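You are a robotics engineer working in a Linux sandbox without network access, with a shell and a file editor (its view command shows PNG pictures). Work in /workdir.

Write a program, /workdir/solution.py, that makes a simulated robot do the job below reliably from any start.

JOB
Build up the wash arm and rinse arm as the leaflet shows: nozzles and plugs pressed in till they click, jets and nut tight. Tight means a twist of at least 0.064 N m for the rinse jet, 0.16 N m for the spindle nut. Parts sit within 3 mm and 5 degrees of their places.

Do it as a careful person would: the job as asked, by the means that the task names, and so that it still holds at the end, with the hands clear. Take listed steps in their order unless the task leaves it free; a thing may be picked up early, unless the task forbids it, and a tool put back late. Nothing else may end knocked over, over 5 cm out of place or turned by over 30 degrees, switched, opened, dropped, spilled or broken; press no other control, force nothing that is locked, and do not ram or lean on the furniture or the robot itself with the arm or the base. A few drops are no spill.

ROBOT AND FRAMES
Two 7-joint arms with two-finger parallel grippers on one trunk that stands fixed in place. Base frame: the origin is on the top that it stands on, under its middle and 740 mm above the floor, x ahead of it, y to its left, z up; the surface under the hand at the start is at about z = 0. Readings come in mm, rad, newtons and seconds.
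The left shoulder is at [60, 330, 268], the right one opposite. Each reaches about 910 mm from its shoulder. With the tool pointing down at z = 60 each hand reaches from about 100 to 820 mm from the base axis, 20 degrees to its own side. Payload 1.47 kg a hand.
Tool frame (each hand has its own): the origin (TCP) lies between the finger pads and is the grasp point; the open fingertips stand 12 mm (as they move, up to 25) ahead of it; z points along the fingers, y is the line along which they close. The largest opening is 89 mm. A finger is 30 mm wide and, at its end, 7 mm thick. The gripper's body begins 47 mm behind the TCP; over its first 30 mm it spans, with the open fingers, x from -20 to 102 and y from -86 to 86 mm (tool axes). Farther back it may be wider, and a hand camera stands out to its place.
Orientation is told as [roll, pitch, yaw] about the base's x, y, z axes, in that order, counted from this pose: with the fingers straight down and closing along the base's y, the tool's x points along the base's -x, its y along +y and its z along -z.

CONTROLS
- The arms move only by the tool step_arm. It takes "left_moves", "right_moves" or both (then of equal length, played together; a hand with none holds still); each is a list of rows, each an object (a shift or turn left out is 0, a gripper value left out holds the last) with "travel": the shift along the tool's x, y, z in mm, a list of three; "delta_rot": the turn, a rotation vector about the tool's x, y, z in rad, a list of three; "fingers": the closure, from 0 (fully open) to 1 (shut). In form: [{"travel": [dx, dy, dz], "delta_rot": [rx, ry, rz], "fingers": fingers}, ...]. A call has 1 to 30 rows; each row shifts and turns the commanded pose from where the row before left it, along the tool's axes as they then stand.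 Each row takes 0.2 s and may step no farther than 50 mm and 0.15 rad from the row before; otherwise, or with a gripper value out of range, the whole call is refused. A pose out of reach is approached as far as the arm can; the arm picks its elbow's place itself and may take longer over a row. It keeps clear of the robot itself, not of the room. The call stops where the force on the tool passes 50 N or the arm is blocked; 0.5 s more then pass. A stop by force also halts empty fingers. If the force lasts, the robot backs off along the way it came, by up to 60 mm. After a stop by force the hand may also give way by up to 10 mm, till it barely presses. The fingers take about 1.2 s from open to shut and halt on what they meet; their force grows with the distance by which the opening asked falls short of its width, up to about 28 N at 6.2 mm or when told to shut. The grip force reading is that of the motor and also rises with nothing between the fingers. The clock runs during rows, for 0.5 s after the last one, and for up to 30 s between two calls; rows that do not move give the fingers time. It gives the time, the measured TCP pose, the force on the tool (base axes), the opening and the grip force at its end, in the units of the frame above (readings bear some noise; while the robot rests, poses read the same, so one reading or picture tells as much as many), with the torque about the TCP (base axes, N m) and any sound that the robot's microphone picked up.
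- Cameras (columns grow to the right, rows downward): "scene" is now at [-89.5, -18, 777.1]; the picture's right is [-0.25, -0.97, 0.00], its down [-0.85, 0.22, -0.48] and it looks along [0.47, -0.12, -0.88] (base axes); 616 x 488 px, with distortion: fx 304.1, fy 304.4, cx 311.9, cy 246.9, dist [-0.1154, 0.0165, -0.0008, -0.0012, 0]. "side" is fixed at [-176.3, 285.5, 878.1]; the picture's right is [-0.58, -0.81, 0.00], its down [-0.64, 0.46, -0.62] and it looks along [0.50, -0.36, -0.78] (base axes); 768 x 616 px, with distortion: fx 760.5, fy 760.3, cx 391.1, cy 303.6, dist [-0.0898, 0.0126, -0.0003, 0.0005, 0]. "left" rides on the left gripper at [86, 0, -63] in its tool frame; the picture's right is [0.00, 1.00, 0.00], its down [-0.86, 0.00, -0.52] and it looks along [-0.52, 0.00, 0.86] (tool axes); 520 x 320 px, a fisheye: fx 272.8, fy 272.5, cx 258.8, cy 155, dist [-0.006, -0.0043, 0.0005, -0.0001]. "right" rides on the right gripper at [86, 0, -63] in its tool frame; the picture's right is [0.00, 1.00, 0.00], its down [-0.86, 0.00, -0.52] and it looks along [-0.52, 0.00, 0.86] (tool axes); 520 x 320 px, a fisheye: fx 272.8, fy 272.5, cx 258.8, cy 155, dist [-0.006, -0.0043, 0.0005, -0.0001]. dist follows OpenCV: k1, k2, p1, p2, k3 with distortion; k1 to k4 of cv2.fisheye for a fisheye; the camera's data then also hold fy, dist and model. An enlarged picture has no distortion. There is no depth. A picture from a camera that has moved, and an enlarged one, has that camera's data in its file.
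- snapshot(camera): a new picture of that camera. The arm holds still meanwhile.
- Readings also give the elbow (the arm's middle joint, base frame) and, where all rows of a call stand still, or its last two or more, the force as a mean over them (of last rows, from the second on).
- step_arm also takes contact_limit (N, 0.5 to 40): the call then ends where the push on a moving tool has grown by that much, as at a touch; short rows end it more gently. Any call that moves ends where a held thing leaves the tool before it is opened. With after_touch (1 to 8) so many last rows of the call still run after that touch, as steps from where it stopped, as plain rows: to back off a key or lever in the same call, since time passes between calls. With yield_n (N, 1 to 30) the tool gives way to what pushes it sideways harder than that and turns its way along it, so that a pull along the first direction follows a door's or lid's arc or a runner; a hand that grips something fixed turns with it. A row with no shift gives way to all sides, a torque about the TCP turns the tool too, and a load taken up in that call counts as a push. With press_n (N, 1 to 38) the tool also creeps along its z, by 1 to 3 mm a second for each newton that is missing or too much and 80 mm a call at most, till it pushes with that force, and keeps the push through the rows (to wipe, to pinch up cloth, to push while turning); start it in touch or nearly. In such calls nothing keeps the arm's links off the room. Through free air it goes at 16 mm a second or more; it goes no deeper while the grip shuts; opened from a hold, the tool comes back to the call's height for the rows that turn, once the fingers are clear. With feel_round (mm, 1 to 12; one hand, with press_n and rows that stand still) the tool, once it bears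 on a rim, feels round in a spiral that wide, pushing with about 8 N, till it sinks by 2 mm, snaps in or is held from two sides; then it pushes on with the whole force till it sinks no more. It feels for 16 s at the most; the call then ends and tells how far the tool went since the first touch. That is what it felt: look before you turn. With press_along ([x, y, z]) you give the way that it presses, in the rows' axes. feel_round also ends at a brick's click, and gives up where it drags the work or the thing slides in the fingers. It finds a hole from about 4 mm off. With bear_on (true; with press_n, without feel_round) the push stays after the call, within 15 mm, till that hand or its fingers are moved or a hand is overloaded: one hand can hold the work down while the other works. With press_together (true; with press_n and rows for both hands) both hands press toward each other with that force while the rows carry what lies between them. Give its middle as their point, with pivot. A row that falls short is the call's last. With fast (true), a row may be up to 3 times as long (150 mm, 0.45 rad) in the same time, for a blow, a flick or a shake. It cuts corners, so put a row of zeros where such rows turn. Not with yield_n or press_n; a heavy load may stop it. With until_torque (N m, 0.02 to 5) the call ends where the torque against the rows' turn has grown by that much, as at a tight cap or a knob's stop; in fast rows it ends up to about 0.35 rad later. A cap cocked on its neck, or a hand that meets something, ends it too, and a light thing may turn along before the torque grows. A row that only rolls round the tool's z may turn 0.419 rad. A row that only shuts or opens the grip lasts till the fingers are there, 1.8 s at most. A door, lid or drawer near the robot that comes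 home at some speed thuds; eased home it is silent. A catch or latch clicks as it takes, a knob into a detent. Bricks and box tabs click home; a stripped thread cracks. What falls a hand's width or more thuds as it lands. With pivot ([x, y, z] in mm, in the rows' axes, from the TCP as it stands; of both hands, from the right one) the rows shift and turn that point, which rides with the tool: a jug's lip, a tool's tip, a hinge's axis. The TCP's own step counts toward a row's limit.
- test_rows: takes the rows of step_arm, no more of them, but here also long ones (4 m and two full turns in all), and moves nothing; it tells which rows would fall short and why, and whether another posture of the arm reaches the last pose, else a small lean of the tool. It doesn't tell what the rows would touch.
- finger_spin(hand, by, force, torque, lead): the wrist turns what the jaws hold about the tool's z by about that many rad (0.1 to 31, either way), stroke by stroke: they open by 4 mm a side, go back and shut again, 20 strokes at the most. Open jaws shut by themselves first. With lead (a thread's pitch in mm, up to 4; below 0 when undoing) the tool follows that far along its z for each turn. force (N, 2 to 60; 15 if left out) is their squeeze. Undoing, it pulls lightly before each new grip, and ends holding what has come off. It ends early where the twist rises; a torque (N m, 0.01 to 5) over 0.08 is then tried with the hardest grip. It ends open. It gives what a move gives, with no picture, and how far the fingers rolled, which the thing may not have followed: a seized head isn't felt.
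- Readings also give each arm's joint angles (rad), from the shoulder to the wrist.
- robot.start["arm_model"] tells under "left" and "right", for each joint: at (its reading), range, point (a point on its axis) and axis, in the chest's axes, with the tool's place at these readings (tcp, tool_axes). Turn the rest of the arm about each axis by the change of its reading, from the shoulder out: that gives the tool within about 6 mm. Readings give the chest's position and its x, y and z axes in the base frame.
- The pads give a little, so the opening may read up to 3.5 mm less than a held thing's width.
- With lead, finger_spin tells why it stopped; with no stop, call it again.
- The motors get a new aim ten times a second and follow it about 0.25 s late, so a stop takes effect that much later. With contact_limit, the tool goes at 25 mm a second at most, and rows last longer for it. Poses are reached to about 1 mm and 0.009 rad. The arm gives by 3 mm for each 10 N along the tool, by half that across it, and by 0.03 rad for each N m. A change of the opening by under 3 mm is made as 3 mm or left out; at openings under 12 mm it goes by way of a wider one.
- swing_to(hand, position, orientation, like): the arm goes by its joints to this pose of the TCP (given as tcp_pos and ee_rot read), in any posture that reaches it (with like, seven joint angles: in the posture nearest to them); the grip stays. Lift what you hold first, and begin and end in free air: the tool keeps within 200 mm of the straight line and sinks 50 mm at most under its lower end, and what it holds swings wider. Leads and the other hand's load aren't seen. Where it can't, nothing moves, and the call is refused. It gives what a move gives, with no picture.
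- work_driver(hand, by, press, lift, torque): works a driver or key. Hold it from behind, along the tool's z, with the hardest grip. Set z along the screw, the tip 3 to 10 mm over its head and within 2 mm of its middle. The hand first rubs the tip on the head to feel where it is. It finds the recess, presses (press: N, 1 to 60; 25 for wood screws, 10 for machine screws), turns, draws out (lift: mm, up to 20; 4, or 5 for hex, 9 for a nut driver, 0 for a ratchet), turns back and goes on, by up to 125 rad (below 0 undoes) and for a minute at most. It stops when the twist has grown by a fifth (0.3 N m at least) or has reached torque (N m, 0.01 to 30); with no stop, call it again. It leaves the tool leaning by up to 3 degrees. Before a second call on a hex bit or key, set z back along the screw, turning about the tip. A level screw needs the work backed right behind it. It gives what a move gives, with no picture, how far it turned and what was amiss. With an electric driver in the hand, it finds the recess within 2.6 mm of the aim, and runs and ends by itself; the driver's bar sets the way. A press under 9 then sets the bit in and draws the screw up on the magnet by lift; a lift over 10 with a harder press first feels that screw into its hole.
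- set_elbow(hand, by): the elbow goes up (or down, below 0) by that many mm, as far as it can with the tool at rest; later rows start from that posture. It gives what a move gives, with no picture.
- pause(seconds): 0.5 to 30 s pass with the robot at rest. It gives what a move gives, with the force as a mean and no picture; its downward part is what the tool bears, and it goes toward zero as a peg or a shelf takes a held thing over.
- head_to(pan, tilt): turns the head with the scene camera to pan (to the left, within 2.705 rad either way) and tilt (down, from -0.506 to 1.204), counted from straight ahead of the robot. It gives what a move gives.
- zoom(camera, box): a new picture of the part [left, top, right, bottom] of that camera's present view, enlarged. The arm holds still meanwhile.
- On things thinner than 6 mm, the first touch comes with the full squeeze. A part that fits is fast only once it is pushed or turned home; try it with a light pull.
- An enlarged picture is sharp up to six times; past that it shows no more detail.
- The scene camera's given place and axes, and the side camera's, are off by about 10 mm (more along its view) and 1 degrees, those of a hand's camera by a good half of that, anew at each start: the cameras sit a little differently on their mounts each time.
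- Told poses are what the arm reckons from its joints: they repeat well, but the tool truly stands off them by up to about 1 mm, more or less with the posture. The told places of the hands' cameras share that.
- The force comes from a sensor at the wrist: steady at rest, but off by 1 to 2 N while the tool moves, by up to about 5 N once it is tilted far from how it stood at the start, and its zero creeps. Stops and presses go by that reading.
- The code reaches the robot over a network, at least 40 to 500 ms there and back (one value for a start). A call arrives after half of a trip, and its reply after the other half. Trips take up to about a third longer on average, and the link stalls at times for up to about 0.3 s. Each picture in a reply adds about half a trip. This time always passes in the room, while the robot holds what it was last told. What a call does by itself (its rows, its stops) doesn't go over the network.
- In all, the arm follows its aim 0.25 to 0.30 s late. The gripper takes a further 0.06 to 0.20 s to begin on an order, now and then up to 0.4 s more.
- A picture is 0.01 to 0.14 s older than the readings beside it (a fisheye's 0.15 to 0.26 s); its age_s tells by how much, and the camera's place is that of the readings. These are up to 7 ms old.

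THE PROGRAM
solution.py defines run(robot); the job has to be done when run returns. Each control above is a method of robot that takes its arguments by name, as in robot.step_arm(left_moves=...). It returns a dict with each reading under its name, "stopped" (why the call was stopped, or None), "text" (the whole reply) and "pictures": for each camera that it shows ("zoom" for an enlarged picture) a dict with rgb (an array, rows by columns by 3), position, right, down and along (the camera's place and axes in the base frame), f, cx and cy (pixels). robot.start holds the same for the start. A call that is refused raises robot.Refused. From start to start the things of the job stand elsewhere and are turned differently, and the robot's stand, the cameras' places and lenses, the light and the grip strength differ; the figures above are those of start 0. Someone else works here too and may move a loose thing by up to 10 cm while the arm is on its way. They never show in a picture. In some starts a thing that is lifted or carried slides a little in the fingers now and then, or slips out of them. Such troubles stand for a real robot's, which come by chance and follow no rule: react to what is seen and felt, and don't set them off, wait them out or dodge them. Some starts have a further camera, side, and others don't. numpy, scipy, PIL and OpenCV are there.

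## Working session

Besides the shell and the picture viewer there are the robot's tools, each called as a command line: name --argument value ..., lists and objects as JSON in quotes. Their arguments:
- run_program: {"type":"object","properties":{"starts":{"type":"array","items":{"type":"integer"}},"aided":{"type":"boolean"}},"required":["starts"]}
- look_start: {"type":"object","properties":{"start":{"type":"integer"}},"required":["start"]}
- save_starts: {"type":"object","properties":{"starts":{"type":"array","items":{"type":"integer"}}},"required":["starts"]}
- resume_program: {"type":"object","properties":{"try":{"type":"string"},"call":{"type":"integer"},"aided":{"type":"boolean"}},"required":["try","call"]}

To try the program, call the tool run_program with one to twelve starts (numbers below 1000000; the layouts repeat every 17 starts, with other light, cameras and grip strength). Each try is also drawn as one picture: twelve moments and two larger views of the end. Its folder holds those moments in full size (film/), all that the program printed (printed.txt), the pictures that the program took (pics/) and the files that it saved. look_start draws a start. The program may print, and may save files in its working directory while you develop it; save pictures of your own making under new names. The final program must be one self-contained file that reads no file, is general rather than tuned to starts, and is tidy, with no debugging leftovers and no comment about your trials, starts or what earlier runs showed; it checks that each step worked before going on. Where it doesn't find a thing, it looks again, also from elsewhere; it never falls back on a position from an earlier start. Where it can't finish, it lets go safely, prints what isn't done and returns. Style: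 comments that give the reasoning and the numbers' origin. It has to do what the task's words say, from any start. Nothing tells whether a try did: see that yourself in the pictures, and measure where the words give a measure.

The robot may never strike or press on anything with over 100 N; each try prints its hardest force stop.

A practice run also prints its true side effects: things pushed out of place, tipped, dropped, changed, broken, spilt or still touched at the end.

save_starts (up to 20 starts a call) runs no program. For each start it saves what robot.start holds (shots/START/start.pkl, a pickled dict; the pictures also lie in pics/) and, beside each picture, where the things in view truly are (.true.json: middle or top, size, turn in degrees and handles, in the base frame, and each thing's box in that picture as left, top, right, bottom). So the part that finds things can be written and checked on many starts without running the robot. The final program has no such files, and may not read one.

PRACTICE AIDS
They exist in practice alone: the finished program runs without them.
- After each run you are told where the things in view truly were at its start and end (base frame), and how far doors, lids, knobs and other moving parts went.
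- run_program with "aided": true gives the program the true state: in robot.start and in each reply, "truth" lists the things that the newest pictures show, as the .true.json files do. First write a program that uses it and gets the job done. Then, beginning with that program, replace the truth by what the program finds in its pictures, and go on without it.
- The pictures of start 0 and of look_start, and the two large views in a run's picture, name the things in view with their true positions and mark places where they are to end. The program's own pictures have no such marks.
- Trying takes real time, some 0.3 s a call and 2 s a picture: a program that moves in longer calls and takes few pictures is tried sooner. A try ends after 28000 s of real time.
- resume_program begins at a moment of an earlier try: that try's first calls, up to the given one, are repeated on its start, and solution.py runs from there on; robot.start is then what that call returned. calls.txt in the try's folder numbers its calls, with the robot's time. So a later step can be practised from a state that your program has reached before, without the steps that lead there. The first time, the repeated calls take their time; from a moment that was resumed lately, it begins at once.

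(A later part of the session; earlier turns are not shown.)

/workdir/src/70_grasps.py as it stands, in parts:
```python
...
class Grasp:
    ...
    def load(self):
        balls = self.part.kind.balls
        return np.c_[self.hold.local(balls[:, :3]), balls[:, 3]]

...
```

```bash
cd /workdir && cat src/65_scene.py; cat dev/tr.sh; cat dev/t.sh
```

```text
# ---------------------------------------------------------------- what is where

class Scene:
    """Keeps track of the manifold, of what is built on it and of the loose parts."""

    def __init__(self, rig, eyes):
        self.rig, self.eyes = rig, eyes
        self.fixtures, self.manifold, self.built, self.loose = [], None, [], []

    def floor(self, points):
        """The height of what a part at these places would rest on."""
        return np.max([(np.abs(solid.pose.local(points)) < solid.half)[..., :2].all(-1) * (solid.pose.p[2] + solid.half[2])
                       for solid in self.fixtures], 0)

    def floors(self, point):
        """The levels that a part seen about here may rest on."""
        levels = {float(self.floor(point + 7 * toward(a))) for a in np.arange(4) * np.pi / 2}
        return sorted(levels | ({SOCKET_FLOOR} if RACK_TOP in levels else set()))

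    def standing(self):
        return ([self.manifold] if self.manifold else []) + self.built

    def bars(self):
        return [part for part in self.built if part.kind in ARMS]

    def wall_by(self, part):
        """The wall or other fixed thing that a part lies close to, if any."""
        wall = nearest(self.rig.room, part.pose.p)
        return wall if wall.distance(part.pose.p) < 45 else None

    def obstacles(self, *without, wall_gap=5.0):
        return (self.fixtures + [solid.grown(wall_gap) for solid in self.rig.room]
                + [solid for part in self.loose if part not in without for solid in part.bounds()]
                + [solid.grown(1) for part in self.standing() if part not in without for solid in part.solids()])

    def tall(self, *without):
        """The solids that may hang over a loose part or hide it."""
        return [solid for part in self.standing() + [p for p in self.loose if p.kind in ARMS] if part not in without
                for solid in part.solids()]

    def hands_for(self, place):
        """Both hands, the nearer first."""
        return HANDS if place[1] > 0 else HANDS[::-1]

    def home(self, kind, manifold=None):
        """The axes of a fitted part. Seen from above, the leaflet has the arms crossed and midway between the
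        manifold's four bolts; the wash arm is put across the bench, where each hand reaches one end."""
        yaw = heading(self.eyes.bench.x)
        return about_z(yaw + wrap(heading((manifold or self.manifold.pose).x) - yaw, np.pi / 2) + np.pi / 2 * (kind is WASH_ARM))

    def missing(self, kind):
        return kind.count - sum(part.kind is kind for part in self.loose + self.built)

    def off_limits(self, picture):
        """Hides the leaflet, whose drawings show the same parts, and the next work place."""
        picture.hidden = picture.cover([corners(solid.moved(self.eyes.bench)) for solid in SURROUNDINGS[2:]], 0)

    def find_steel(self, picture, flat, kind):
        z, yaws = (0.0, np.arange(0, 90, 10)) if kind is MANIFOLD else (kind.middle + 12, np.arange(0, 180, 2))
        views, reaches = [(picture, picture.hidden)], (6, 4, 2.5, 1.5)
        firmness = upright(8, 0.3) if kind is MANIFOLD else stiffness([8, 8, 6], [0.04, 0.04, 0.1])
        pose, share, _ = max((fit(views, kind.features, start, firmness, reaches) for start in search_outline(flat, kind, z, np.radians(yaws))),
                             key=lambda entry: entry[1])
        if share < 0.6 and kind in ARMS:        # it may lean on something
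            pose, share = fit_widely(views, kind.features, pose, stiffness([8, 8, 15], [0.1, 0.1, 0.05]), reaches)
        return Part(kind, pose, share)

    def find_small(self, views, flat, expected=()):
        """The small parts that the views show. They are sought at the patches of colour in an overhead picture, and where expected."""
        kinds = [kind for kind in SMALL_KINDS if sum(part.kind is kind for part in self.built) < kind.count]
        sights = [(kind, uv) for kind in kinds for uv in blobs(flat, kind)]
        for part in expected:
            uv = flat.project(part.pose.p)
            if not any(kind is part.kind and norm(uv - other) < 4 * flat.scale(part.pose.p) for kind, other in sights):
                sights.append((part.kind, uv))
        found = [recognise(views, kind, (flat, uv), self.floors(flat.hit(uv, 22))) for kind, uv in sights]
        kept = []
        for part in sorted(found, key=lambda p: -p.share):
            if (part.share > 0.5 and max(coloured(*view, part) for view in views) > 0.3
                    and all(norm(level(part.pose.p - p.pose.p)) > 0.3 * (part.kind.width + p.kind.width) for p in kept)):
                kept.append(part)
        return kept

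    def unhidden(self, picture, parts):
        """Marks what some parts cover in a picture from the head, and gives a coarser copy of it."""
        picture.hidden = picture.cover([body for part in parts for body in part.bodies()], 1)
        return overhead([picture], *self.eyes.bounds(), 0.55)

    def follow_built(self, picture):
        """Sees whether the manifold has been moved, and whether the arms on it have swung round."""
        pose, share = self.refit([picture], self.manifold, upright(2, 0.01), (4, 2.5, 1.5)) if self.manifold else (None, 0)
        if share > 0.5:
            self.manifold.blend(pose)
        else:
            found = self.find_steel(picture, self.unhidden(picture, []), MANIFOLD)
            self.manifold = self.manifold or found
            if found.share > 0.35:
                self.manifold.move(Pose(found.pose.p, self.home(MANIFOLD, found.pose)))
                self.manifold.close = False
        for bar in self.bars()[::-1]:
            views = self.masks([picture], [other for other in self.bars() if other.pose.p[2] > bar.pose.p[2]])
            pose, share, _ = max((fit(views, bar.kind.features[:1], bar.pose.turned(about_z(a), bar.pose.p), stiffness(2, 0.04), (5, 3, 1.5))
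                                  for a in np.radians(range(-90, 90, 3))), key=lambda entry: entry[1])
            swing = heading(pose.x) - heading(bar.pose.x)
            print('  swing', bar, np.degrees(wrap(swing)), share)  #DEV
            if share > 0.5 and abs(wrap(swing)) > 0.01:
                bar.move(bar.pose.turned(about_z(swing), bar.pose.p))

    def read(self, picture):
        """The loose parts in the head's picture."""
        steel = []
        for kind in ARMS:
            if not any(bar.kind is kind for bar in self.bars()):
                found = self.find_steel(picture, self.unhidden(picture, self.standing() + steel), kind)
                steel += [found] * (found.share > 0.5)
        self.unhidden(picture, self.standing() + steel)
        return steel + self.find_small([(picture, picture.hidden)], overhead([picture], *self.eyes.bounds(), 0.7))

    def survey(self):
        """Looks the whole bench over with the head."""
        for hand in HANDS:
            self.rig.park(hand)
        picture = self.eyes.panorama()
        self.off_limits(picture)
        self.follow_built(picture)
        known, self.loose = self.loose, []
        for part in self.read(picture):
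            same = [old for old in known if old.kind is part.kind and norm(old.pose.p - part.pose.p) < (15 if part.kind in ARMS else 7)]
            self.loose.append(same[0] if same and same[0].close and part.kind not in ARMS else part)
            known = [old for old in known if old not in same]
        for old in known:       # it may only be hidden from the head, so a hand will look there
            if self.missing(old.kind) > 0:
                self.loose.append(Part(old.kind, old.pose, 0.0))
        self.update_work()
        print('survey', self.manifold, self.loose)  #DEV
        if not self.manifold.close:
            self.manifold.close = True
            with suppress(NoWay):
                pictures = self.views(self.manifold.pose.p + 25 * UP, 115, 260, self.manifold)
                pose, share = self.refit(pictures, self.manifold, upright(3, 0.03), (4, 2.5, 1.5, 1, 0.8))
                if share > 0.5:
                    self.manifold.blend(pose)
                    self.update_work()

    def search(self, kind):
        """Looks for a kind of part: with the head, then closely at the parts of the same colour, and then place by place
        with the hands' cameras, which see behind the built arms and the mast. It pauses whenever it may have found one."""
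        def look_alikes():
            for part in [part for part in self.loose if part.kind.colour is kind.colour and not part.close]:
                with suppress(NoWay):
                    self.measure(part)
                    yield True

        self.survey()
        yield True
        yield from look_alikes()
        for place in self.eyes.bench([[x, y, 15] for y in (100, -100, 300, -300, 500, -500) for x in (100, -70, -240)]
                                     + [[290, y, 15] for y in (330, -330, 500, -500)]):
            with suppress(NoWay):
                pictures = self.views(place, 140, 270, count=1)
                found = ([self.find_steel(pictures[0], overhead(pictures, place - 160, place + 160, 0.55), kind)] if kind in ARMS
                         else self.read_close(pictures, place, 120))
                found = [part for part in found if part.share > 0.5 and all(norm(level(part.pose.p - p.pose.p)) > 14 for p in self.loose)]
                print('sweep', place, found)  #DEV
                self.loose += found
                if any(part.kind.colour is kind.colour for part in found):
                    yield from look_alikes()

    def update_work(self):
        self.rig.work = [solid for part in self.standing() for solid in part.solids()]

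    def masks(self, pictures, parts, above=-np.inf):
        """Pairs each picture with the mask of some parts; of their bodies, only those that reach above a level count."""
        bodies = [body for part in parts for body in part.bodies() if body[:, 2].max() > above]
        return [(picture, picture.cover(bodies, 3)) for picture in pictures]

    def views(self, target, radius, distance, subject=None, count=2):
        """A steep and a slanting picture of a place, by the nearer hand that has a view of it."""
        solids = self.tall(*[subject, *subject.carried] if subject else []) if count > 1 else []
        for hand in self.hands_for(target):
            self.rig.park(OTHER[hand])
            self.rig.fingers(hand, max(self.rig.opening(hand), 40))
            try:
                pictures = []
                for slant in ((0, 28), (36, 48))[:count]:
                    pictures.append(self.eyes.view(hand, target, radius, distance, slant, solids, *pictures))
                return pictures
            except NoWay:
                continue
        raise NoWay("neither hand has a view of this place")

    def read_close(self, pictures, place, radius):
        """The small parts round a place in a hand's pictures."""
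        large = self.standing() + [part for part in self.loose if part.kind in ARMS]
        for picture in pictures:
            self.off_limits(picture)
        views = self.masks(pictures, large)
        flat = overhead(pictures[:1], place - radius - 25, place + radius + 25, 1.0)
        flat.hidden = flat.cover([body for part in large for body in part.bodies()], 0)
        expected = [part for part in self.loose if part.kind in SMALL_KINDS and norm(level(part.pose.p - place)) < radius - 5]
        found = [part for part in self.find_small(views, flat, expected) if norm(level(part.pose.p - place)) < radius]
        for i, part in enumerate(found):
            others = [other for other in found if other is not part]
            if any(norm(other.pose.p - part.pose.p) < other.kind.radius + part.kind.radius + 12 for other in others):
                sight = flat, flat.project(part.pose.p)
                found[i] = recognise(self.masks(pictures, large + others), part.kind, sight, self.floors(part.pose.p))
        return found

    def inspect(self, place):
        """Measures the small parts round a place with a hand's camera, and forgets those that aren't there."""
        found = self.read_close(self.views(place, 55, 185), place, 45)
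        self.loose = found + [part for part in self.loose if part.kind in ARMS or (
            norm(level(part.pose.p - place)) > 20 and all(norm(level(part.pose.p - new.pose.p)) > 14 for new in found))]
        print('inspect', place, found)  #DEV

    def refit(self, pictures, part, firmness, reaches=(3, 2, 1.2, 0.8), held=()):
        """The pose of a known part in new pictures, and the share of its outline that they show there."""
        in_socket = part in self.loose and part.heights()[0] < self.floor(part.pose.p) - 5
        others = [other for other in self.loose + (self.built if part in self.built else self.standing()) if other is not part]
        pose, share = fit_widely(self.masks(pictures, others + list(held), part.pose.p[2] + 1), part.kind.features, part.pose,
                                 firmness, reaches, RACK_TOP if in_socket else -np.inf)
        print('  refit', part, 'by', pose.p - part.pose.p, np.degrees(turn_of(pose.R @ part.pose.R.T)), round(share, 2), 'pic', pictures[0].index)  #DEV
        return pose, share

    def measure(self, part):
        """Measures a loose part with a hand's camera, and forgets it if it isn't there."""
        if part.kind in SMALL_KINDS:
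            return self.inspect(part.pose.p)
        pose, share = self.refit(self.views(part.pose.p, 115, 260, part), part, stiffness(4, 0.04), (6, 4, 2.5, 1.5, 1, 0.8))
        self.loose.remove(part)
        if share > 0.4:     # an arm that lies a little on its side is taken as level, since the pads right it as they shut
            self.loose.append(Part(part.kind, Pose(pose.p, shortest_turn(pose.y, np.cross(UP, pose.x)) @ pose.R), share, close=True))
#!/bin/bash
# dev/tr.sh run [from-call [to-call]]
awk -v a=${2:-0} -v b=${3:-99999} '/^\[[0-9]+\]/{n=substr($1,2,length($1)-2)+0} n>=a && n<=b' /workdir/runs/$1/trace.txt | grep -v '^  File\|^    \|Traceback\|^$\|as was asked' | sed -E 's/ +/ /g; s/\[ /[/g; s/ \]/]/g' | cut -c1-${W:-200}
t () 
{ 
    n=$(grep "TROUBLE" runs/$1/trace.txt | sed -n "$2p" | sed -E 's/\[([0-9]+)\].*/\1/');
    W=${W:-170} dev/tr.sh $1 $((n-$3)) $((n+$4));
    echo
}
```

```bash
cd /workdir && grep -n "STOP" runs/033_start60/trace.txt | cut -c1-220 | grep -v "as was asked" | head; grep -n "STOP" runs/033_start57/trace.txt | cut -c1-260 | grep -v "as was asked" | head -20
```

```text
508:[1241]    STOP finger_spin the twist at the wrist rose to the torque asked for
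541:[1336]    STOP finger_spin the twist at the wrist rose to the torque asked for
567:[1388]    STOP finger_spin the twist at the wrist rose to the torque asked for
602:[1477]    STOP step_arm stopped in row 2 (right hand): the force on the tool passed its limit at 50 N (the readings are from after the
609:[1483]    STOP finger_spin the twist at the wrist rose to the torque asked for
632:[1544]    STOP! swing_to stopped (right hand): the held thing left the tool; the commanded pose is now the measured one
666:[1629]    STOP finger_spin the twist at the wrist rose to the torque asked for
490:[1240]    STOP finger_spin the twist at the wrist rose to the torque asked for
513:[1294]    STOP finger_spin the force on the tool passed its limit at 50 N (the readings are from after the stop); the commanded pose is n
545:[1358]    STOP finger_spin the twist at the wrist rose to the torque asked for
575:[1421]    STOP finger_spin the twist at the wrist rose to the torque asked for
608:[1496]    STOP finger_spin the twist at the wrist rose to the torque asked for
632:[1554]    STOP step_arm stopped in row 2 (right hand): it sank and bears again, or is held from two sides; the commanded pose is now t
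642:[1563]    STOP finger_spin the twist at the wrist rose to the torque asked for
678:[1646]    STOP finger_spin the twist at the wrist rose to the torque asked for
```

```bash
cd /workdir && sed -n 575,612p runs/033_start60/trace.txt | cut -c1-330; echo ------; sed -n 492,548p runs/033_start57/trace.txt | cut -c1-300
```

```text
[1414] put down at [ 229.37 -255.11   22.  ]
[1415]    swing off right [-0.12 -0.1  -0.    2.58 -0.36  1.11 -0.43] -> [ 0.23  0.04 -0.27  2.49  0.03  1.52  0.35] got [-0.09  0.04  0.05  2.49  0.02  1.52  0.36]
[1421]   in hand [-0.85 -0.32 -0.78] [-0.01  0.47 -0.02] 0.83 w 20.4 pic 175
[1422]   lower 50.0 -> 8 False [ 0.03 -0.17  7.63] [ 0.12  0.   -0.09]
[1423]   lower 7.6 -> -6 True [ 0.13 -0.47  1.03] [-0.08  0.3   0.61]
[1428]   refit jet[ 229.4 -255.1   22. ] t0 a90 s0.86 by [ 0.01 -1.38 -0.  ] [ 0.05  0.01 -1.45] 0.78 pic 176
[1428] take right jet[ 229.4 -256.5   22. ] t0 a89 s0.86 lean 0.0 (0, 0, 21) spot [ 0.   0.  22.5] 33 2.8
[1437]   refit jet[ 229.4 -256.5   22. ] t0 a89 s0.86 by [ 0.18  0.13 -0.  ] [ 0.   -0.   -0.37] 0.82 pic 177
[1439]   touched False False -0.2 [-0.07 -0.22 -0.2 ]
[1441]   grip 20.9 21 27.7 [-0.03  0.56 -1.36]
[1443] take left rinse[369.7  -0.5 116. ] t0 a-0 s0.79 lean 0.0 (0, 0, 20.2) spot [-102.     0.    18.5] 40.2 1.37
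[1446]   refit rinse[369.7  -0.5 116. ] t0 a-0 s0.79 by [-0.03  0.04  0.  ] [-0.    0.    0.12] 0.62 pic 178
[1448]   touched False False 0.01 [0.32 0.14 0.01]
[1450]   grip 19.6 20.2 28.4 [-1.44  2.78  0.08]
[1450]   swivel -0.11951887593666231
[1453]    REFUSED swing_to swing_to was refused: it found no way there; nothing moved
[1461]   in hand [ 0.73 -0.25  0.49] [-0.01  0.73  0.  ] 0.89 w 20.4 pic 179
[1461]   refit rinse[369.7  -0.5 116. ] t0 a-0 s0.79 by [ 1.6  -0.89  0.  ] [-0.    0.01  0.35] 0.82 pic 179
[1464]   lower 40.4 -> 12.6 False [ 0.68  0.16 12.78] [0.28 0.24 2.  ]
[1469]   lower 12.7 -> 0 True [ 0.38  0.06 12.18] [0.38 0.24 0.4 ]
[1470]    bear 4.4 [237.1  -2.1 163. ] [-0.41  0.48  3.57] 1.1 [-1.16  0.38  5.55]
[1471]    bear 5 [237.   -2.1 162.9] [1.02 0.54 4.5 ] 1.0 [-0.61  0.78  8.24]
[1472]    bear 5 [237.1  -1.9 163.3] [-1.02 -0.1   6.23] 0.7 [-1.13 -0.03 10.43]
[1473]    bear 0 [237.   -1.9 164.4] [-0.01 -0.12  1.55] 0.1 [ 1.26 -0.32  6.08]
[1474]    bear 0 [236.8  -1.1 164.9] [ 0.47 -0.02 -0.01] 0.0 [-0.28  0.51  5.43]
[1475]    bear 0 [236.8  -1.1 164.9] [ 0.54  0.02 -0.28] -0.1 [-0.2   0.5   5.29]
[1476]    bear 0 [236.8  -1.1 165. ] [ 0.5   0.02 -0.23] -0.2 [-0.19 -0.28  5.36]
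[1477]    STOP step_arm stopped in row 2 (right hand): the force on the tool passed its limit at 50 N (the readings are from after the
[1477]   feel_round ['the right tool went since the first touch: [-3.7, -0.9, -4.5]', 'stops so far: 1, the hardest at 50 N', 'stopped in row 2 (right hand): the force on the tool passed its limit at 50 N (the readings are from after the stop); the commanded pose is now the measured one']
[1478]    bear 5 [233.1  -1.5 158.9] [-1.54  1.28 -1.29] 0.3 [ 0.09 -0.18 -1.8 ]
[1478]    after [-3.22  0.36  7.68] [-1.54  1.28 -1.29]
[1479]    rolled 13 [234.8  -2.4 159.2] [ 3.65  0.57 -2.63] [ 0.65 -0.26  0.42  2.5   0.15  0.89  1.47]
[1480]    bear 0 [234.7  -2.2 158.5] [-1.89  0.63 -0.73] 0.0 [ 2.73 -0.11 -0.92]
[1481]    pull [ 1.57  2.44 -7.69] True
[1483]    STOP finger_spin the twist at the wrist rose to the torque asked for
[1483]    spin 15.516 8 [-3.92  0.96  5.28] of 18.598228509251577 18.766
[1489] ===== top washer t 3113 real 6171 cpu 82 None
[1497] inspect [ 312.87 -342.27   11.96] [top[ 315.  -348.5    9.5] t20 a-78 s0.95]
------
[1246] ===== rinse jet at -70 mm t 1914 real 3785 cpu 77 None
[1258] inspect [ 309.21 -415.24   11.  ] [jet[ 308.6 -413.3   14. ] t0 a-0 s0.80]
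[1258] take right jet[ 308.6 -413.3   14. ] t0 a-0 s0.80 lean 0.0 (0, 0, 21) spot [ 0.   0.  22.5] 33 2.19
[1262]   refit jet[ 308.6 -413.3   14. ] t0 a-0 s0.80 by [-0.54 -0.25 -0.  ] [-0.01  0.01 -0.43] 0.83 pic 170
[1265]   touched False False 0.19 [ 0.11 -0.08  0.19]
[1267]   grip 20.9 21 27.9 [-0.56  0.47  1.11]
[1269] take left rinse[368.7 -49.5 116. ] t0 a0 s0.79 lean 0.0 (0, 0, 19.4) spot [-135.     0.    18.5] 39.4 1.41
[1273]   refit rinse[368.7 -49.5 116. ] t0 a0 s0.79 by [ 1.61  0.29 -0.  ] [-0.    0.02 -0.51] 0.85 pic 171
[1276]   touched False False -0.46 [ 0.52  0.19 -0.66]
[1278]   grip 19.2 19.4 27.8 [-0.21 -0.15  0.29]
[1278]   swivel 0.5140925857281675
[1283]   in hand [-0.52 -0.1  -0.01] [-0.    0.21  0.  ] 0.93 w 20.9 pic 172
[1283]   refit rinse[368.7 -49.5 116. ] t0 a0 s0.79 by [ 1.22 -0.39 -0.  ] [ 0.   -0.   -0.29] 0.81 pic 172
[1285]   lower 39.9 -> 12.6 False [-0.49  0.15 12.  ] [-0.03  0.06  0.11]
[1286]   lower 12.0 -> 0 True [-0.29  0.55  3.8 ] [-0.03 -0.04  0.71]
[1287]    bear 4.7 [299.3 -49.6 154.9] [0.75 0.64 3.55] 0.0 [ 0.96 -0.68  1.79]
[1288]    bear 5 [299.2 -49.5 154.9] [0.43 0.67 5.23] -0.2 [0.  0.6 2.9]
[1289]    bear 5 [299.2 -49.6 154.9] [-1.13  0.87  4.25] -0.1 [ 0.37 -0.05  1.31]
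[1290]    rolled 13 [299.3 -49.5 154.2] [-0.87  0.52  4.87] [ 0.29 -0.28  0.56  2.51  0.19  0.88  1.25]
[1291]    bear 0 [299.7 -49.  154.8] [ 1.05 -0.31 -1.07] 0.0 [-0.86 -0.53  0.05]
[1292]    pull [ 1.84  0.15 -3.54] True
[1294]    STOP finger_spin the force on the tool passed its limit at 50 N (the readings are from after the stop); the commanded pose is n
[1294]    spin 5.236 3 [0.61 1.05 2.3 ] of 18.598228509251577 8.486
[1294] TROUBLE rinse jet at -70 mm Trouble("the rinse jet didn't come tight") None
[1295]    bear 0 [300.6 -48.4 154.9] [1.1  0.55 0.48] 0.8 [ 0.18  0.4  -0.1 ]
[1296]    pull [ 2.27  1.12 -4.5 ] True
[1311]   refit manifold[368.7 -49.5   0. ] t0 a0 s0.80? by [-0.34 -0.03  0.  ] [-0.    0.   -0.18] 0.82 pic -1
[1311]   swing rinse[368.5 -49.5 116. ] t0 a0 s0.79 -0.6938051102048864 0.7905582423543482
[1311]   swing wash[368.5 -49.5  69. ] t0 a90 s0.84 0.17173863325387367 0.8681889483033659
[1311] survey manifold[368.5 -49.5   0. ] t0 a0 s0.80? [top[ 257.3 -348.6   12. ] t0 a-0 s0.82?, nut[ 500.7 -332.1   26.7] t0 a1 s0.82?, jet[ 213.  -354.4   19. ] t180 a-180 s0.81?, jet[ 414.7 -440.8   10.9] t138 a-47 s0.70?]
[1318]   refit manifold[368.5 -49.5   0. ] t0 a0 s0.80 by [ 1.14 -0.01 -0.  ] [0.   0.02 0.35] 0.69 pic 179
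[1324]   on seat? [-0.08  0.35  2.05] jet[299.  -48.6 130.8] t0 a5 s0.82? 1.0 pic 181
[1331]   refit manifold[369.1 -49.5  -0. ] t0 a0 s0.80 by [-0.73  0.    0.  ] [-0.    0.   -0.12] 0.83 pic -1
[1331]   swing rinse[368.7 -49.5 116. ] t0 a-0 s0.79 -0.2052469087615113 0.7547673019968908
[1331]   swing wash[368.7 -49.5  69. ] t0 a90 s0.84 -0.28557781771457746 0.8738944364550516
[1331] survey manifold[368.7 -49.5  -0. ] t0 a0 s0.80 [nut[ 500.7 -332.    26.7] t0 a2 s0.82?, top[ 257.3 -348.7   12. ] t0 a-0 s0.82?, jet[ 212.8 -354.5   19. ] t180 a-180 s0.81?, jet[ 414.1 -440.3   10.4] t90 a126 s0.72?]
[1331] take left rinse[368.7 -49.5 116. ] t0 a-0 s0.79 lean 0.0 (0, 0, 19.4) spot [-135.     0.    18.5] 39.4 1.4
[1334]   refit rinse[368.7 -49.5 116. ] t0 a-0 s0.79 by [ 1.03 -0.15 -0.  ] [ 0.    0.01 -0.3 ] 0.85 pic 189
[1338]   touched False False 0.16 [ 0.25 -0.47  0.16]
[1340]   grip 19.2 19.4 28.1 [-0.21 -0.36  0.2 ]
[1340]   swivel 0.998059176425519
[1341] take right jet[298.6 -49.4 130.7] t0 a6 s0.82 lean 0.0 (0, 0, 21) spot [ 0.   0.  22.5] 33 1.52
[1345]   refit jet[298.6 -49.4 130.7] t0 a6 s0.82 by [ 0.27 -0.29  0.  ] [-0.01  0.01 -0.41] 0.81 pic 190
[1347]   touched False False 0.45 [ 0.29 -0.03  0.45]
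[1349]   grip 20.9 21 28.4 [-0.24  0.21  0.94]
[1349]   lower 2.6 -> 12.6 False [ 0.41 -0.    2.6 ] [ 0.02 -0.11  0.07]
[1350]   lower 2.6 -> 0 True [0.41 0.1  2.5 ] [-0.04 -0.22  0.43]
[1351]    bear 4.4 [299.2 -49.7 153.7] [1.16 0.65 3.09] 0.0 [-0.25  0.47  2.55]
[1352]    bear 5 [299.2 -49.8 153.6] [ 0.36 -0.09  5.13] 0.1 [ 0.04 -0.7   2.88]
[1353]    bear 5 [299.3 -49.7 153.7] [-1.68 -0.1   6.  ] 0.0 [ 0.41 -0.31  2.75]
[1354]    rolled 6 [299.3 -49.7 153.2] [-0.14  0.05  5.55] [ 0.52 -0.24  0.34  2.51  0.1   0.87  2.77]
[1355]    bear 0 [299.3 -49.6 153.4] [0.03 1.15 0.41] 0.1 [0.1  0.73 1.83]
[1356]    pull [-0.94  2.48 -5.28] True
[1358]    STOP finger_spin the twist at the wrist rose to the torque asked for
[1358]    spin 8.552 5 [ 1.41  0.2  -1.6 ] of 18.598228509251577 10.052
[1359] TROUBLE rinse jet at -70 mm Trouble('the rinse jet came tight too early') None
[1373]   refit manifold[368.7 -49.5  -0. ] t0 a0 s0.80? by [-0.39 -0.26  0.  ] [-0.    0.   -0.13] 0.84 pic -1
```

```bash
cd /workdir && cat dev/trace.py; sed -n '1292,1298p' runs/033_start57/calls.txt | cut -c1-300; ls runs/033_start57 | head -30; grep -h "   spin" runs/033_*/trace.txt | cut -c1-120 | head -70
```

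```text
# ---- development tracing (not part of the final program)
import pickle, time, traceback
np.set_printoptions(precision=2, suppress=True, linewidth=170)
Picture.index = -1
LOG = []; MOVES = []; OUT = open('trace.txt', 'w'); CALLS = [0]; T0 = time.time()
def say(*a): print(f'[{CALLS[0]}]', *a, file=OUT, flush=True)
_call = Rig.call
def _traced(s, control, **a):
    CALLS[0] += 1; q0 = {h: s.joints(h) for h in HANDS}
    try: r = _call(s, control, **a)
    except NoWay as e: say('   REFUSED', control, str(e)[:150]); raise
    except Trouble as e:
        r = s.state; MOVES.append((CALLS[0], control, a, {k: v for k, v in r.items() if k not in ('pictures', 'text')}, r.get('text', ''))); say('   STOP!', control, str(e)[:110]); raise
    MOVES.append((CALLS[0], control, a, {k: v for k, v in r.items() if k not in ('pictures', 'text')}, r['text'] if r.get('stopped') or 'press_n' in a else ''))
    if r.get('stopped') and 'as was asked' not in r['stopped']: say('   STOP', control, r['stopped'][:110])
    if control == 'swing_to':
        off = np.abs(s.joints(a['hand']) - a['like']).max()
        if off > 0.3 or r.get('stopped'): say('   swing off', a['hand'], q0[a['hand']], '->', np.array(a['like']), 'got', s.joints(a['hand']))
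    for l in r['text'].split('\n'):
        if l.startswith('heard'): say('   >>', l)
    return r
Rig.call = _traced
_zoom = Eyes.zoom
def _zoomed(s, name, box):
    p = _zoom(s, name, box)
    LOG.append(dict(call=CALLS[0], name=name, pose=(p.pose.p, p.pose.R), f=p.f, centre=p.centre, white=s.cameras[name].white, hidden=cv2.imencode('.png', p.hidden)[1],
                    tool={h: (s.rig.pose(h).p, s.rig.pose(h).R, s.rig.opening(h)) for h in HANDS}, bench=None if s.bench is None else (s.bench.p, s.bench.R)))
    LOG[-1]['truth'] = MOVES[-1][3].get('truth')
    p.index = len(LOG) - 1
    return p
Eyes.zoom = _zoomed
def save_log(): pickle.dump(LOG, open('log.pkl', 'wb')); pickle.dump(MOVES, open('moves.pkl', 'wb'))
1292 1991.1 s step_arm
1293 2015.5 s finger_spin
1294 2016.9 s step_arm
1295 2018.4 s step_arm
1296 2019.8 s step_arm
1297 2021.0 s step_arm
1298 2022.7 s step_arm
calls.txt
ck_1068.pkl
ck_1109.pkl
ck_1147.pkl
ck_118.pkl
ck_1246.pkl
ck_1427.pkl
ck_1502.pkl
ck_1569.pkl
ck_158.pkl
ck_1612.pkl
ck_243.pkl
ck_284.pkl
ck_389.pkl
ck_495.pkl
ck_576.pkl
ck_657.pkl
ck_73.pkl
ck_792.pkl
ck_886.pkl
ck_959.pkl
ck_t1172.pkl
ck_t1294.pkl
ck_t1359.pkl
ck_t178.pkl
film
film.png
log.pkl
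moves.pkl
pics
[1403]    spin 15.603 9 [ 0.64  0.4  -0.9 ] of 18.598228509251577 18.853
[1486]    spin 14.87 7 [ 0.12 -0.66 -1.09] of 18.598228509251577 18.119999999999997
[1552]    spin 15.603 8 [-0.05 -0.37 -1.1 ] of 18.598228509251577 18.853
[1640]    spin 15.202 7 [-1.66 -0.94  2.68] of 18.598228509251577 18.451999999999998
[1719]    spin 18.675 7 [-0.48 -0.15  5.01] of 37.69911184307752 21.925
[1720]    spin 15.708 6 [-0.88 -0.45  3.61] of 37.69911184307752 37.633
[1721]    spin 0.192 2 [-0.88 -0.35  3.51] of 37.69911184307752 37.825
[1317]    spin 15.499 8 [-0.67 -0.83  2.14] of 18.598228509251577 18.749000000000002
[1382]    spin 15.359 7 [-0.92 -0.79  2.24] of 18.598228509251577 18.609
[1431]    spin 15.499 8 [-0.39 -0.16  1.75] of 18.598228509251577 18.749000000000002
[1509]    spin 15.603 8 [-1.76 -0.12  4.43] of 18.598228509251577 18.853
[1590]    spin 16.057 6 [-0.11  0.16  3.31] of 37.69911184307752 19.307
[1591]    spin 15.708 6 [0.89 0.56 0.71] of 37.69911184307752 35.015
[1592]    spin 2.339 3 [-0.11  0.36 -0.09] of 37.69911184307752 37.354
[1107]    spin 15.516 8 [ 1.03  0.2  -0.6 ] of 18.598228509251577 18.766
[1176]    spin 15.586 7 [-0.29  0.13 -0.8 ] of 18.598228509251577 18.836
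[1232]    spin 15.516 8 [-0.61  0.29  0.11] of 18.598228509251577 18.766
[1287]    spin 14.643 7 [-0.02 -0.44  4.29] of 18.598228509251577 17.893
[1354]    spin 16.057 6 [0.17 0.15 5.01] of 37.69911184307752 19.307
[1355]    spin 15.708 6 [0.07 0.35 2.51] of 37.69911184307752 35.015
[1356]    spin 2.409 3 [ 0.47 -0.55  1.71] of 37.69911184307752 37.424
[1067]    spin 15.83 8 [-0.68 -0.64  1.29] of 18.598228509251577 19.08
[1131]    spin 15.586 8 [-1.27 -0.7  -0.5 ] of 18.598228509251577 18.836
[1179]    spin 15.289 9 [-0.88  0.31  1.8 ] of 18.598228509251577 18.539
[1232]    spin 15.987 8 [-1.06 -1.99  1.38] of 18.598228509251577 19.237000000000002
[1319]    spin 17.977 7 [-0.4  -0.52  5.81] of 37.69911184307752 21.227
[1320]    spin 15.708 6 [-0.8   0.08  3.81] of 37.69911184307752 36.935
[1321]    spin 0.524 2 [-1.2   1.08  3.51] of 37.69911184307752 37.459
[1240]    spin 15.691 8 [ 0.14 -0.26  1.6 ] of 18.598228509251577 18.941000000000003
[1294]    spin 5.236 3 [0.61 1.05 2.3 ] of 18.598228509251577 8.486
[1358]    spin 8.552 5 [ 1.41  0.2  -1.6 ] of 18.598228509251577 10.052
[1421]    spin 13.666 7 [0.21 0.44 1.3 ] of 18.598228509251577 16.916
[1496]    spin 15.656 9 [-1.13  0.77 -0.1 ] of 18.598228509251577 18.906
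[1563]    spin 15.76 8 [ 0.04 -0.77  4.59] of 18.598228509251577 19.009999999999998
[1644]    spin 17.977 7 [ 0.02 -0.11  2.31] of 37.69911184307752 21.227
[1645]    spin 15.708 6 [ 0.12  0.29 -0.19] of 37.69911184307752 36.935
[1646]    spin 0.541 2 [ 0.12  0.29 -0.49] of 37.69911184307752 37.476
[1246]    spin 15.394 8 [ 0.93 -0.04  0.4 ] of 18.598228509251577 18.644
[1313]    spin 15.149 8 [-0.26 -0.27 -0.59] of 18.598228509251577 18.399
[1383]    spin 15.551 8 [0.11 0.49 1.  ] of 18.598228509251577 18.801000000000002
[1448]    spin 15.743 8 [-0.8  -0.44  0.48] of 18.598228509251577 18.993000000000002
[1547]    spin 17.802 7 [-0.56  0.14  4.41] of 37.69911184307752 21.052
[1548]    spin 15.708 6 [0.24 0.34 2.61] of 37.69911184307752 36.76
[1549]    spin 0.698 2 [-0.56 -0.16  2.41] of 37.69911184307752 37.458
[1241]    spin 15.411 9 [-1.    0.18  2.5 ] of 18.598228509251577 18.661
[1336]    spin 15.272 8 [ 0.27  0.48 -0.2 ] of 18.598228509251577 18.522
[1388]    spin 15.411 8 [-0.37  0.68  0.3 ] of 18.598228509251577 18.661
[1483]    spin 15.516 8 [-3.92  0.96  5.28] of 18.598228509251577 18.766
[1628]    spin 19.373 7 [-0.07 -0.28  3.81] of 37.69911184307752 22.623
[1629]    spin 14.486 7 [-0.27 -0.08  0.71] of 37.69911184307752 37.109
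[1101]    spin 15.725 7 [-0.34  0.82  0.19] of 18.598228509251577 18.975
[1153]    spin 15.324 8 [ 0.34 -0.64 -0.2 ] of 18.598228509251577 18.573999999999998
[1218]    spin 15.551 8 [-0.44  0.52  0.21] of 18.598228509251577 18.801000000000002
[1351]    spin 15.586 9 [-0.5  -0.57  2.88] of 18.598228509251577 18.836
[1422]    spin 17.977 7 [ 0.03 -0.19  3.81] of 37.69911184307752 21.227
[1423]    spin 15.708 6 [-0.27  0.11  1.51] of 37.69911184307752 36.935
[1424]    spin 0.541 2 [-0.37  0.11  1.81] of 37.69911184307752 37.476
[1599]    spin 15.324 8 [ 0.43 -0.55  0.7 ] of 18.598228509251577 18.573999999999998
[1663]    spin 15.324 8 [-1.14 -0.98  0.2 ] of 18.598228509251577 18.573999999999998
[1713]    spin 15.429 8 [-0.32 -0.56 -1.3 ] of 18.598228509251577 18.679000000000002
[1770]    spin 15.481 8 [-0.6  -0.77  3.17] of 18.598228509251577 18.731
[1865]    spin 16.232 6 [-0.06 -0.42  3.91] of 37.69911184307752 19.482
[1866]    spin 15.708 6 [-0.36 -0.52  0.31] of 37.69911184307752 35.19
[1867]    spin 2.321 3 [-0.26 -0.62  0.01] of 37.69911184307752 37.510999999999996
[1140]    spin 15.621 8 [ 0.46  0.27 -0.3 ] of 18.598228509251577 18.871000000000002
[1190]    spin 14.853 7 [-0.26 -0.87  0.6 ] of 18.598228509251577 18.103
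[1241]    spin 15.621 8 [-0.46  0.2   0.9 ] of 18.598228509251577 18.871000000000002
[1296]    spin 15.551 8 [-2.37 -0.96  1.42] of 18.598228509251577 18.801000000000002
[1375]    spin 18.151 7 [-0.31  0.08  4.81] of 37.69911184307752 21.401
[1376]    spin 15.708 6 [-0.61 -0.42  1.81] of 37.69911184307752 37.109
```

```bash
cd /workdir && python3 - <<'E'
import pickle
M=pickle.load(open('runs/033_start57/moves.pkl','rb'))
for m in M:
    if 1291<=m[0]<=1295:
        print(m[0],m[1],{k:v for k,v in m[2].items() if 'moves' not in k}); 
        print({k:v for k,v in m[3].items() if 'chest' not in k and 'head' not in k}); print(m[4][-600:] if m[0]==1294 else '')
E
```

```text
1291 step_arm {}
{'stopped': None, 'time_s': 1988.2, 'left_tcp_pos': [505.7, -50.5, 132.7], 'left_ee_rot': [0.003, 0.009, 3.136], 'left_contact_force': [-1.6, 0.1, 0.1], 'left_mean force': [-0.86, 0.1, 0.33], 'left_torque': [0.0, -0.02, -0.08], 'left_gripper_width': 19.2, 'left_gripper_force': 28.1, 'left_joint angles': [0.791, 0.473, -0.098, 1.689, 0.051, 0.972, 0.668], 'left_elbow': [189.9, 206.0, 505.0], 'right_tcp_pos': [299.7, -49.0, 154.8], 'right_ee_rot': [0.004, -0.002, 2.601], 'right_contact_force': [1.2, 0.3, -1.0], 'right_mean force': [0.58, 0.03, -0.48], 'right_torque': [-0.09, -0.06, 0.0], 'right_gripper_width': 20.9, 'right_gripper_force': 27.5, 'right_joint angles': [0.286, -0.276, 0.567, 2.506, 0.192, 0.883, 1.253], 'right_elbow': [17.2, -313.0, 562.0], "left joints allow a turn about the tool's z of": [4.363, -2.618], "right joints allow a turn about the tool's z of": [2.443, -4.538]}

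1292 step_arm {}
{'stopped': None, 'time_s': 1989.6, 'left_tcp_pos': [505.7, -50.5, 134.2], 'left_ee_rot': [0.004, 0.0, 3.136], 'left_contact_force': [-2.7, 0.4, 0.8], 'left_mean force': [-2.75, 0.43, 0.85], 'left_torque': [-0.01, 0.25, -0.04], 'left_gripper_width': 19.2, 'left_gripper_force': 28.0, 'left_joint angles': [0.787, 0.476, -0.096, 1.677, 0.056, 0.988, 0.665], 'left_elbow': [190.9, 205.0, 504.2], 'right_tcp_pos': [299.9, -49.3, 158.0], 'right_ee_rot': [0.005, -0.004, 2.602], 'right_contact_force': [1.3, 0.5, -2.9], 'right_mean force': [1.37, 0.49, -2.95], 'right_torque': [-0.12, 0.01, 0.0], 'right_gripper_width': 20.9, 'right_gripper_force': 27.6, 'right_joint angles': [0.286, -0.281, 0.564, 2.499, 0.192, 0.895, 1.25], 'right_elbow': [15.0, -314.0, 561.9], "right joints allow a turn about the tool's z of": [2.443, -4.538]}

1293 step_arm {}
{'stopped': None, 'time_s': 1991.1, 'left_tcp_pos': [505.4, -50.1, 132.8], 'left_ee_rot': [0.003, 0.007, 3.137], 'left_contact_force': [-1.2, 0.1, 0.1], 'left_mean force': [-2.12, 0.26, 0.07], 'left_torque': [0.01, 0.0, -0.04], 'left_gripper_width': 19.2, 'left_gripper_force': 27.9, 'left_joint angles': [0.791, 0.475, -0.099, 1.688, 0.051, 0.974, 0.67], 'left_elbow': [191.0, 206.0, 505.0], 'right_tcp_pos': [299.8, -49.1, 155.0], 'right_ee_rot': [0.003, 0.0, 2.602], 'right_contact_force': [-0.8, 0.2, -0.1], 'right_mean force': [-0.96, 0.06, 0.35], 'right_torque': [-0.1, -0.12, 0.0], 'right_gripper_width': 20.9, 'right_gripper_force': 28.1, 'right_joint angles': [0.286, -0.278, 0.569, 2.506, 0.19, 0.881, 1.255], 'right_elbow': [16.1, -313.0, 562.1], "right joints allow a turn about the tool's z of": [2.443, -4.538]}

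1294 finger_spin {'hand': 'right', 'by': 24, 'force': 15, 'torque': 0.14, 'lead': 1.25}
{'stopped': 'the force on the tool passed its limit at 50 N (the readings are from after the stop); the commanded pose is now the measured one', 'time_s': 2015.5, 'left_tcp_pos': [505.9, -49.5, 132.0], 'left_ee_rot': [0.003, 0.013, 3.14], 'left_contact_force': [-0.1, 0.5, 0.2], 'left_mean force': [-0.44, 0.58, 1.93], 'left_torque': [-0.03, -0.25, 0.01], 'left_gripper_width': 19.2, 'left_gripper_force': 28.1, 'left_joint angles': [0.792, 0.473, -0.099, 1.695, 0.049, 0.967, 0.672], 'left_elbow': [189.9, 206.0, 505.1], 'right_tcp_pos': [300.5, -48.7, 153.5], 'right_ee_rot': [-0.004, 0.007, -2.644], 'right_contact_force': [2.2, 1.6, 0.8], 'right_mean force': [-0.91, 0.17, 3.51], 'right_torque': [0.03, -0.11, -0.02], 'right_gripper_width': 20.4, 'right_gripper_force': 27.6, 'right_joint angles': [0.293, -0.278, 0.562, 2.515, 0.194, 0.864, 0.213], 'right_elbow': [15.8, -314.1, 562.1], 'stops so far': '1, the hardest at 50 N', 'fingers rolled': 5.236, 'strokes': 3}
act_force: [2.2, 1.6, 0.8]
right_mean force: [-0.91, 0.17, 3.51]
right_torque: [0.03, -0.11, -0.02]
right_gripper_width: 20.4
right_gripper_force: 27.6
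right_joint angles: [0.293, -0.278, 0.562, 2.515, 0.194, 0.864, 0.213]
right_elbow: [15.8, -314.1, 562.1]
chest position: [0.0, 0.1, 268.1]
chest axes: [[1.0, 0.0, -0.0001], [0.0, 1.0, 0.0], [0.0001, 0.0, 1.0]]
head pan, tilt: [0.0, 1.101]
stops so far: 1, the hardest at 50 N
stopped: the force on the tool passed its limit at 50 N (the readings are from after the stop); the commanded pose is now the measured one
fingers rolled: 5.236
strokes: 3
1295 step_arm {}
{'stopped': None, 'time_s': 2016.9, 'left_tcp_pos': [506.0, -50.8, 133.5], 'left_ee_rot': [0.005, 0.012, 3.133], 'left_contact_force': [0.1, 1.0, 0.2], 'left_mean force': [0.18, 1.03, 0.18], 'left_torque': [0.02, -0.19, -0.15], 'left_gripper_width': 19.2, 'left_gripper_force': 28.2, 'left_joint angles': [0.791, 0.473, -0.098, 1.689, 0.049, 0.97, 0.668], 'left_elbow': [189.9, 206.0, 505.1], 'right_tcp_pos': [300.6, -48.4, 154.9], 'right_ee_rot': [-0.002, 0.003, -2.644], 'right_contact_force': [0.4, 0.8, 1.0], 'right_mean force': [0.63, 0.89, 1.07], 'right_torque': [-0.01, -0.07, -0.02], 'right_gripper_width': 20.4, 'right_gripper_force': 27.9, 'right_joint angles': [0.291, -0.278, 0.562, 2.51, 0.192, 0.873, 0.215], 'right_elbow': [15.8, -314.1, 562.1], "left joints allow a turn about the tool's z of": [4.363, -2.618], "right joints allow a turn about the tool's z of": [3.491, -3.316], 'stops so far': '1, the hardest at 50 N'}
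```

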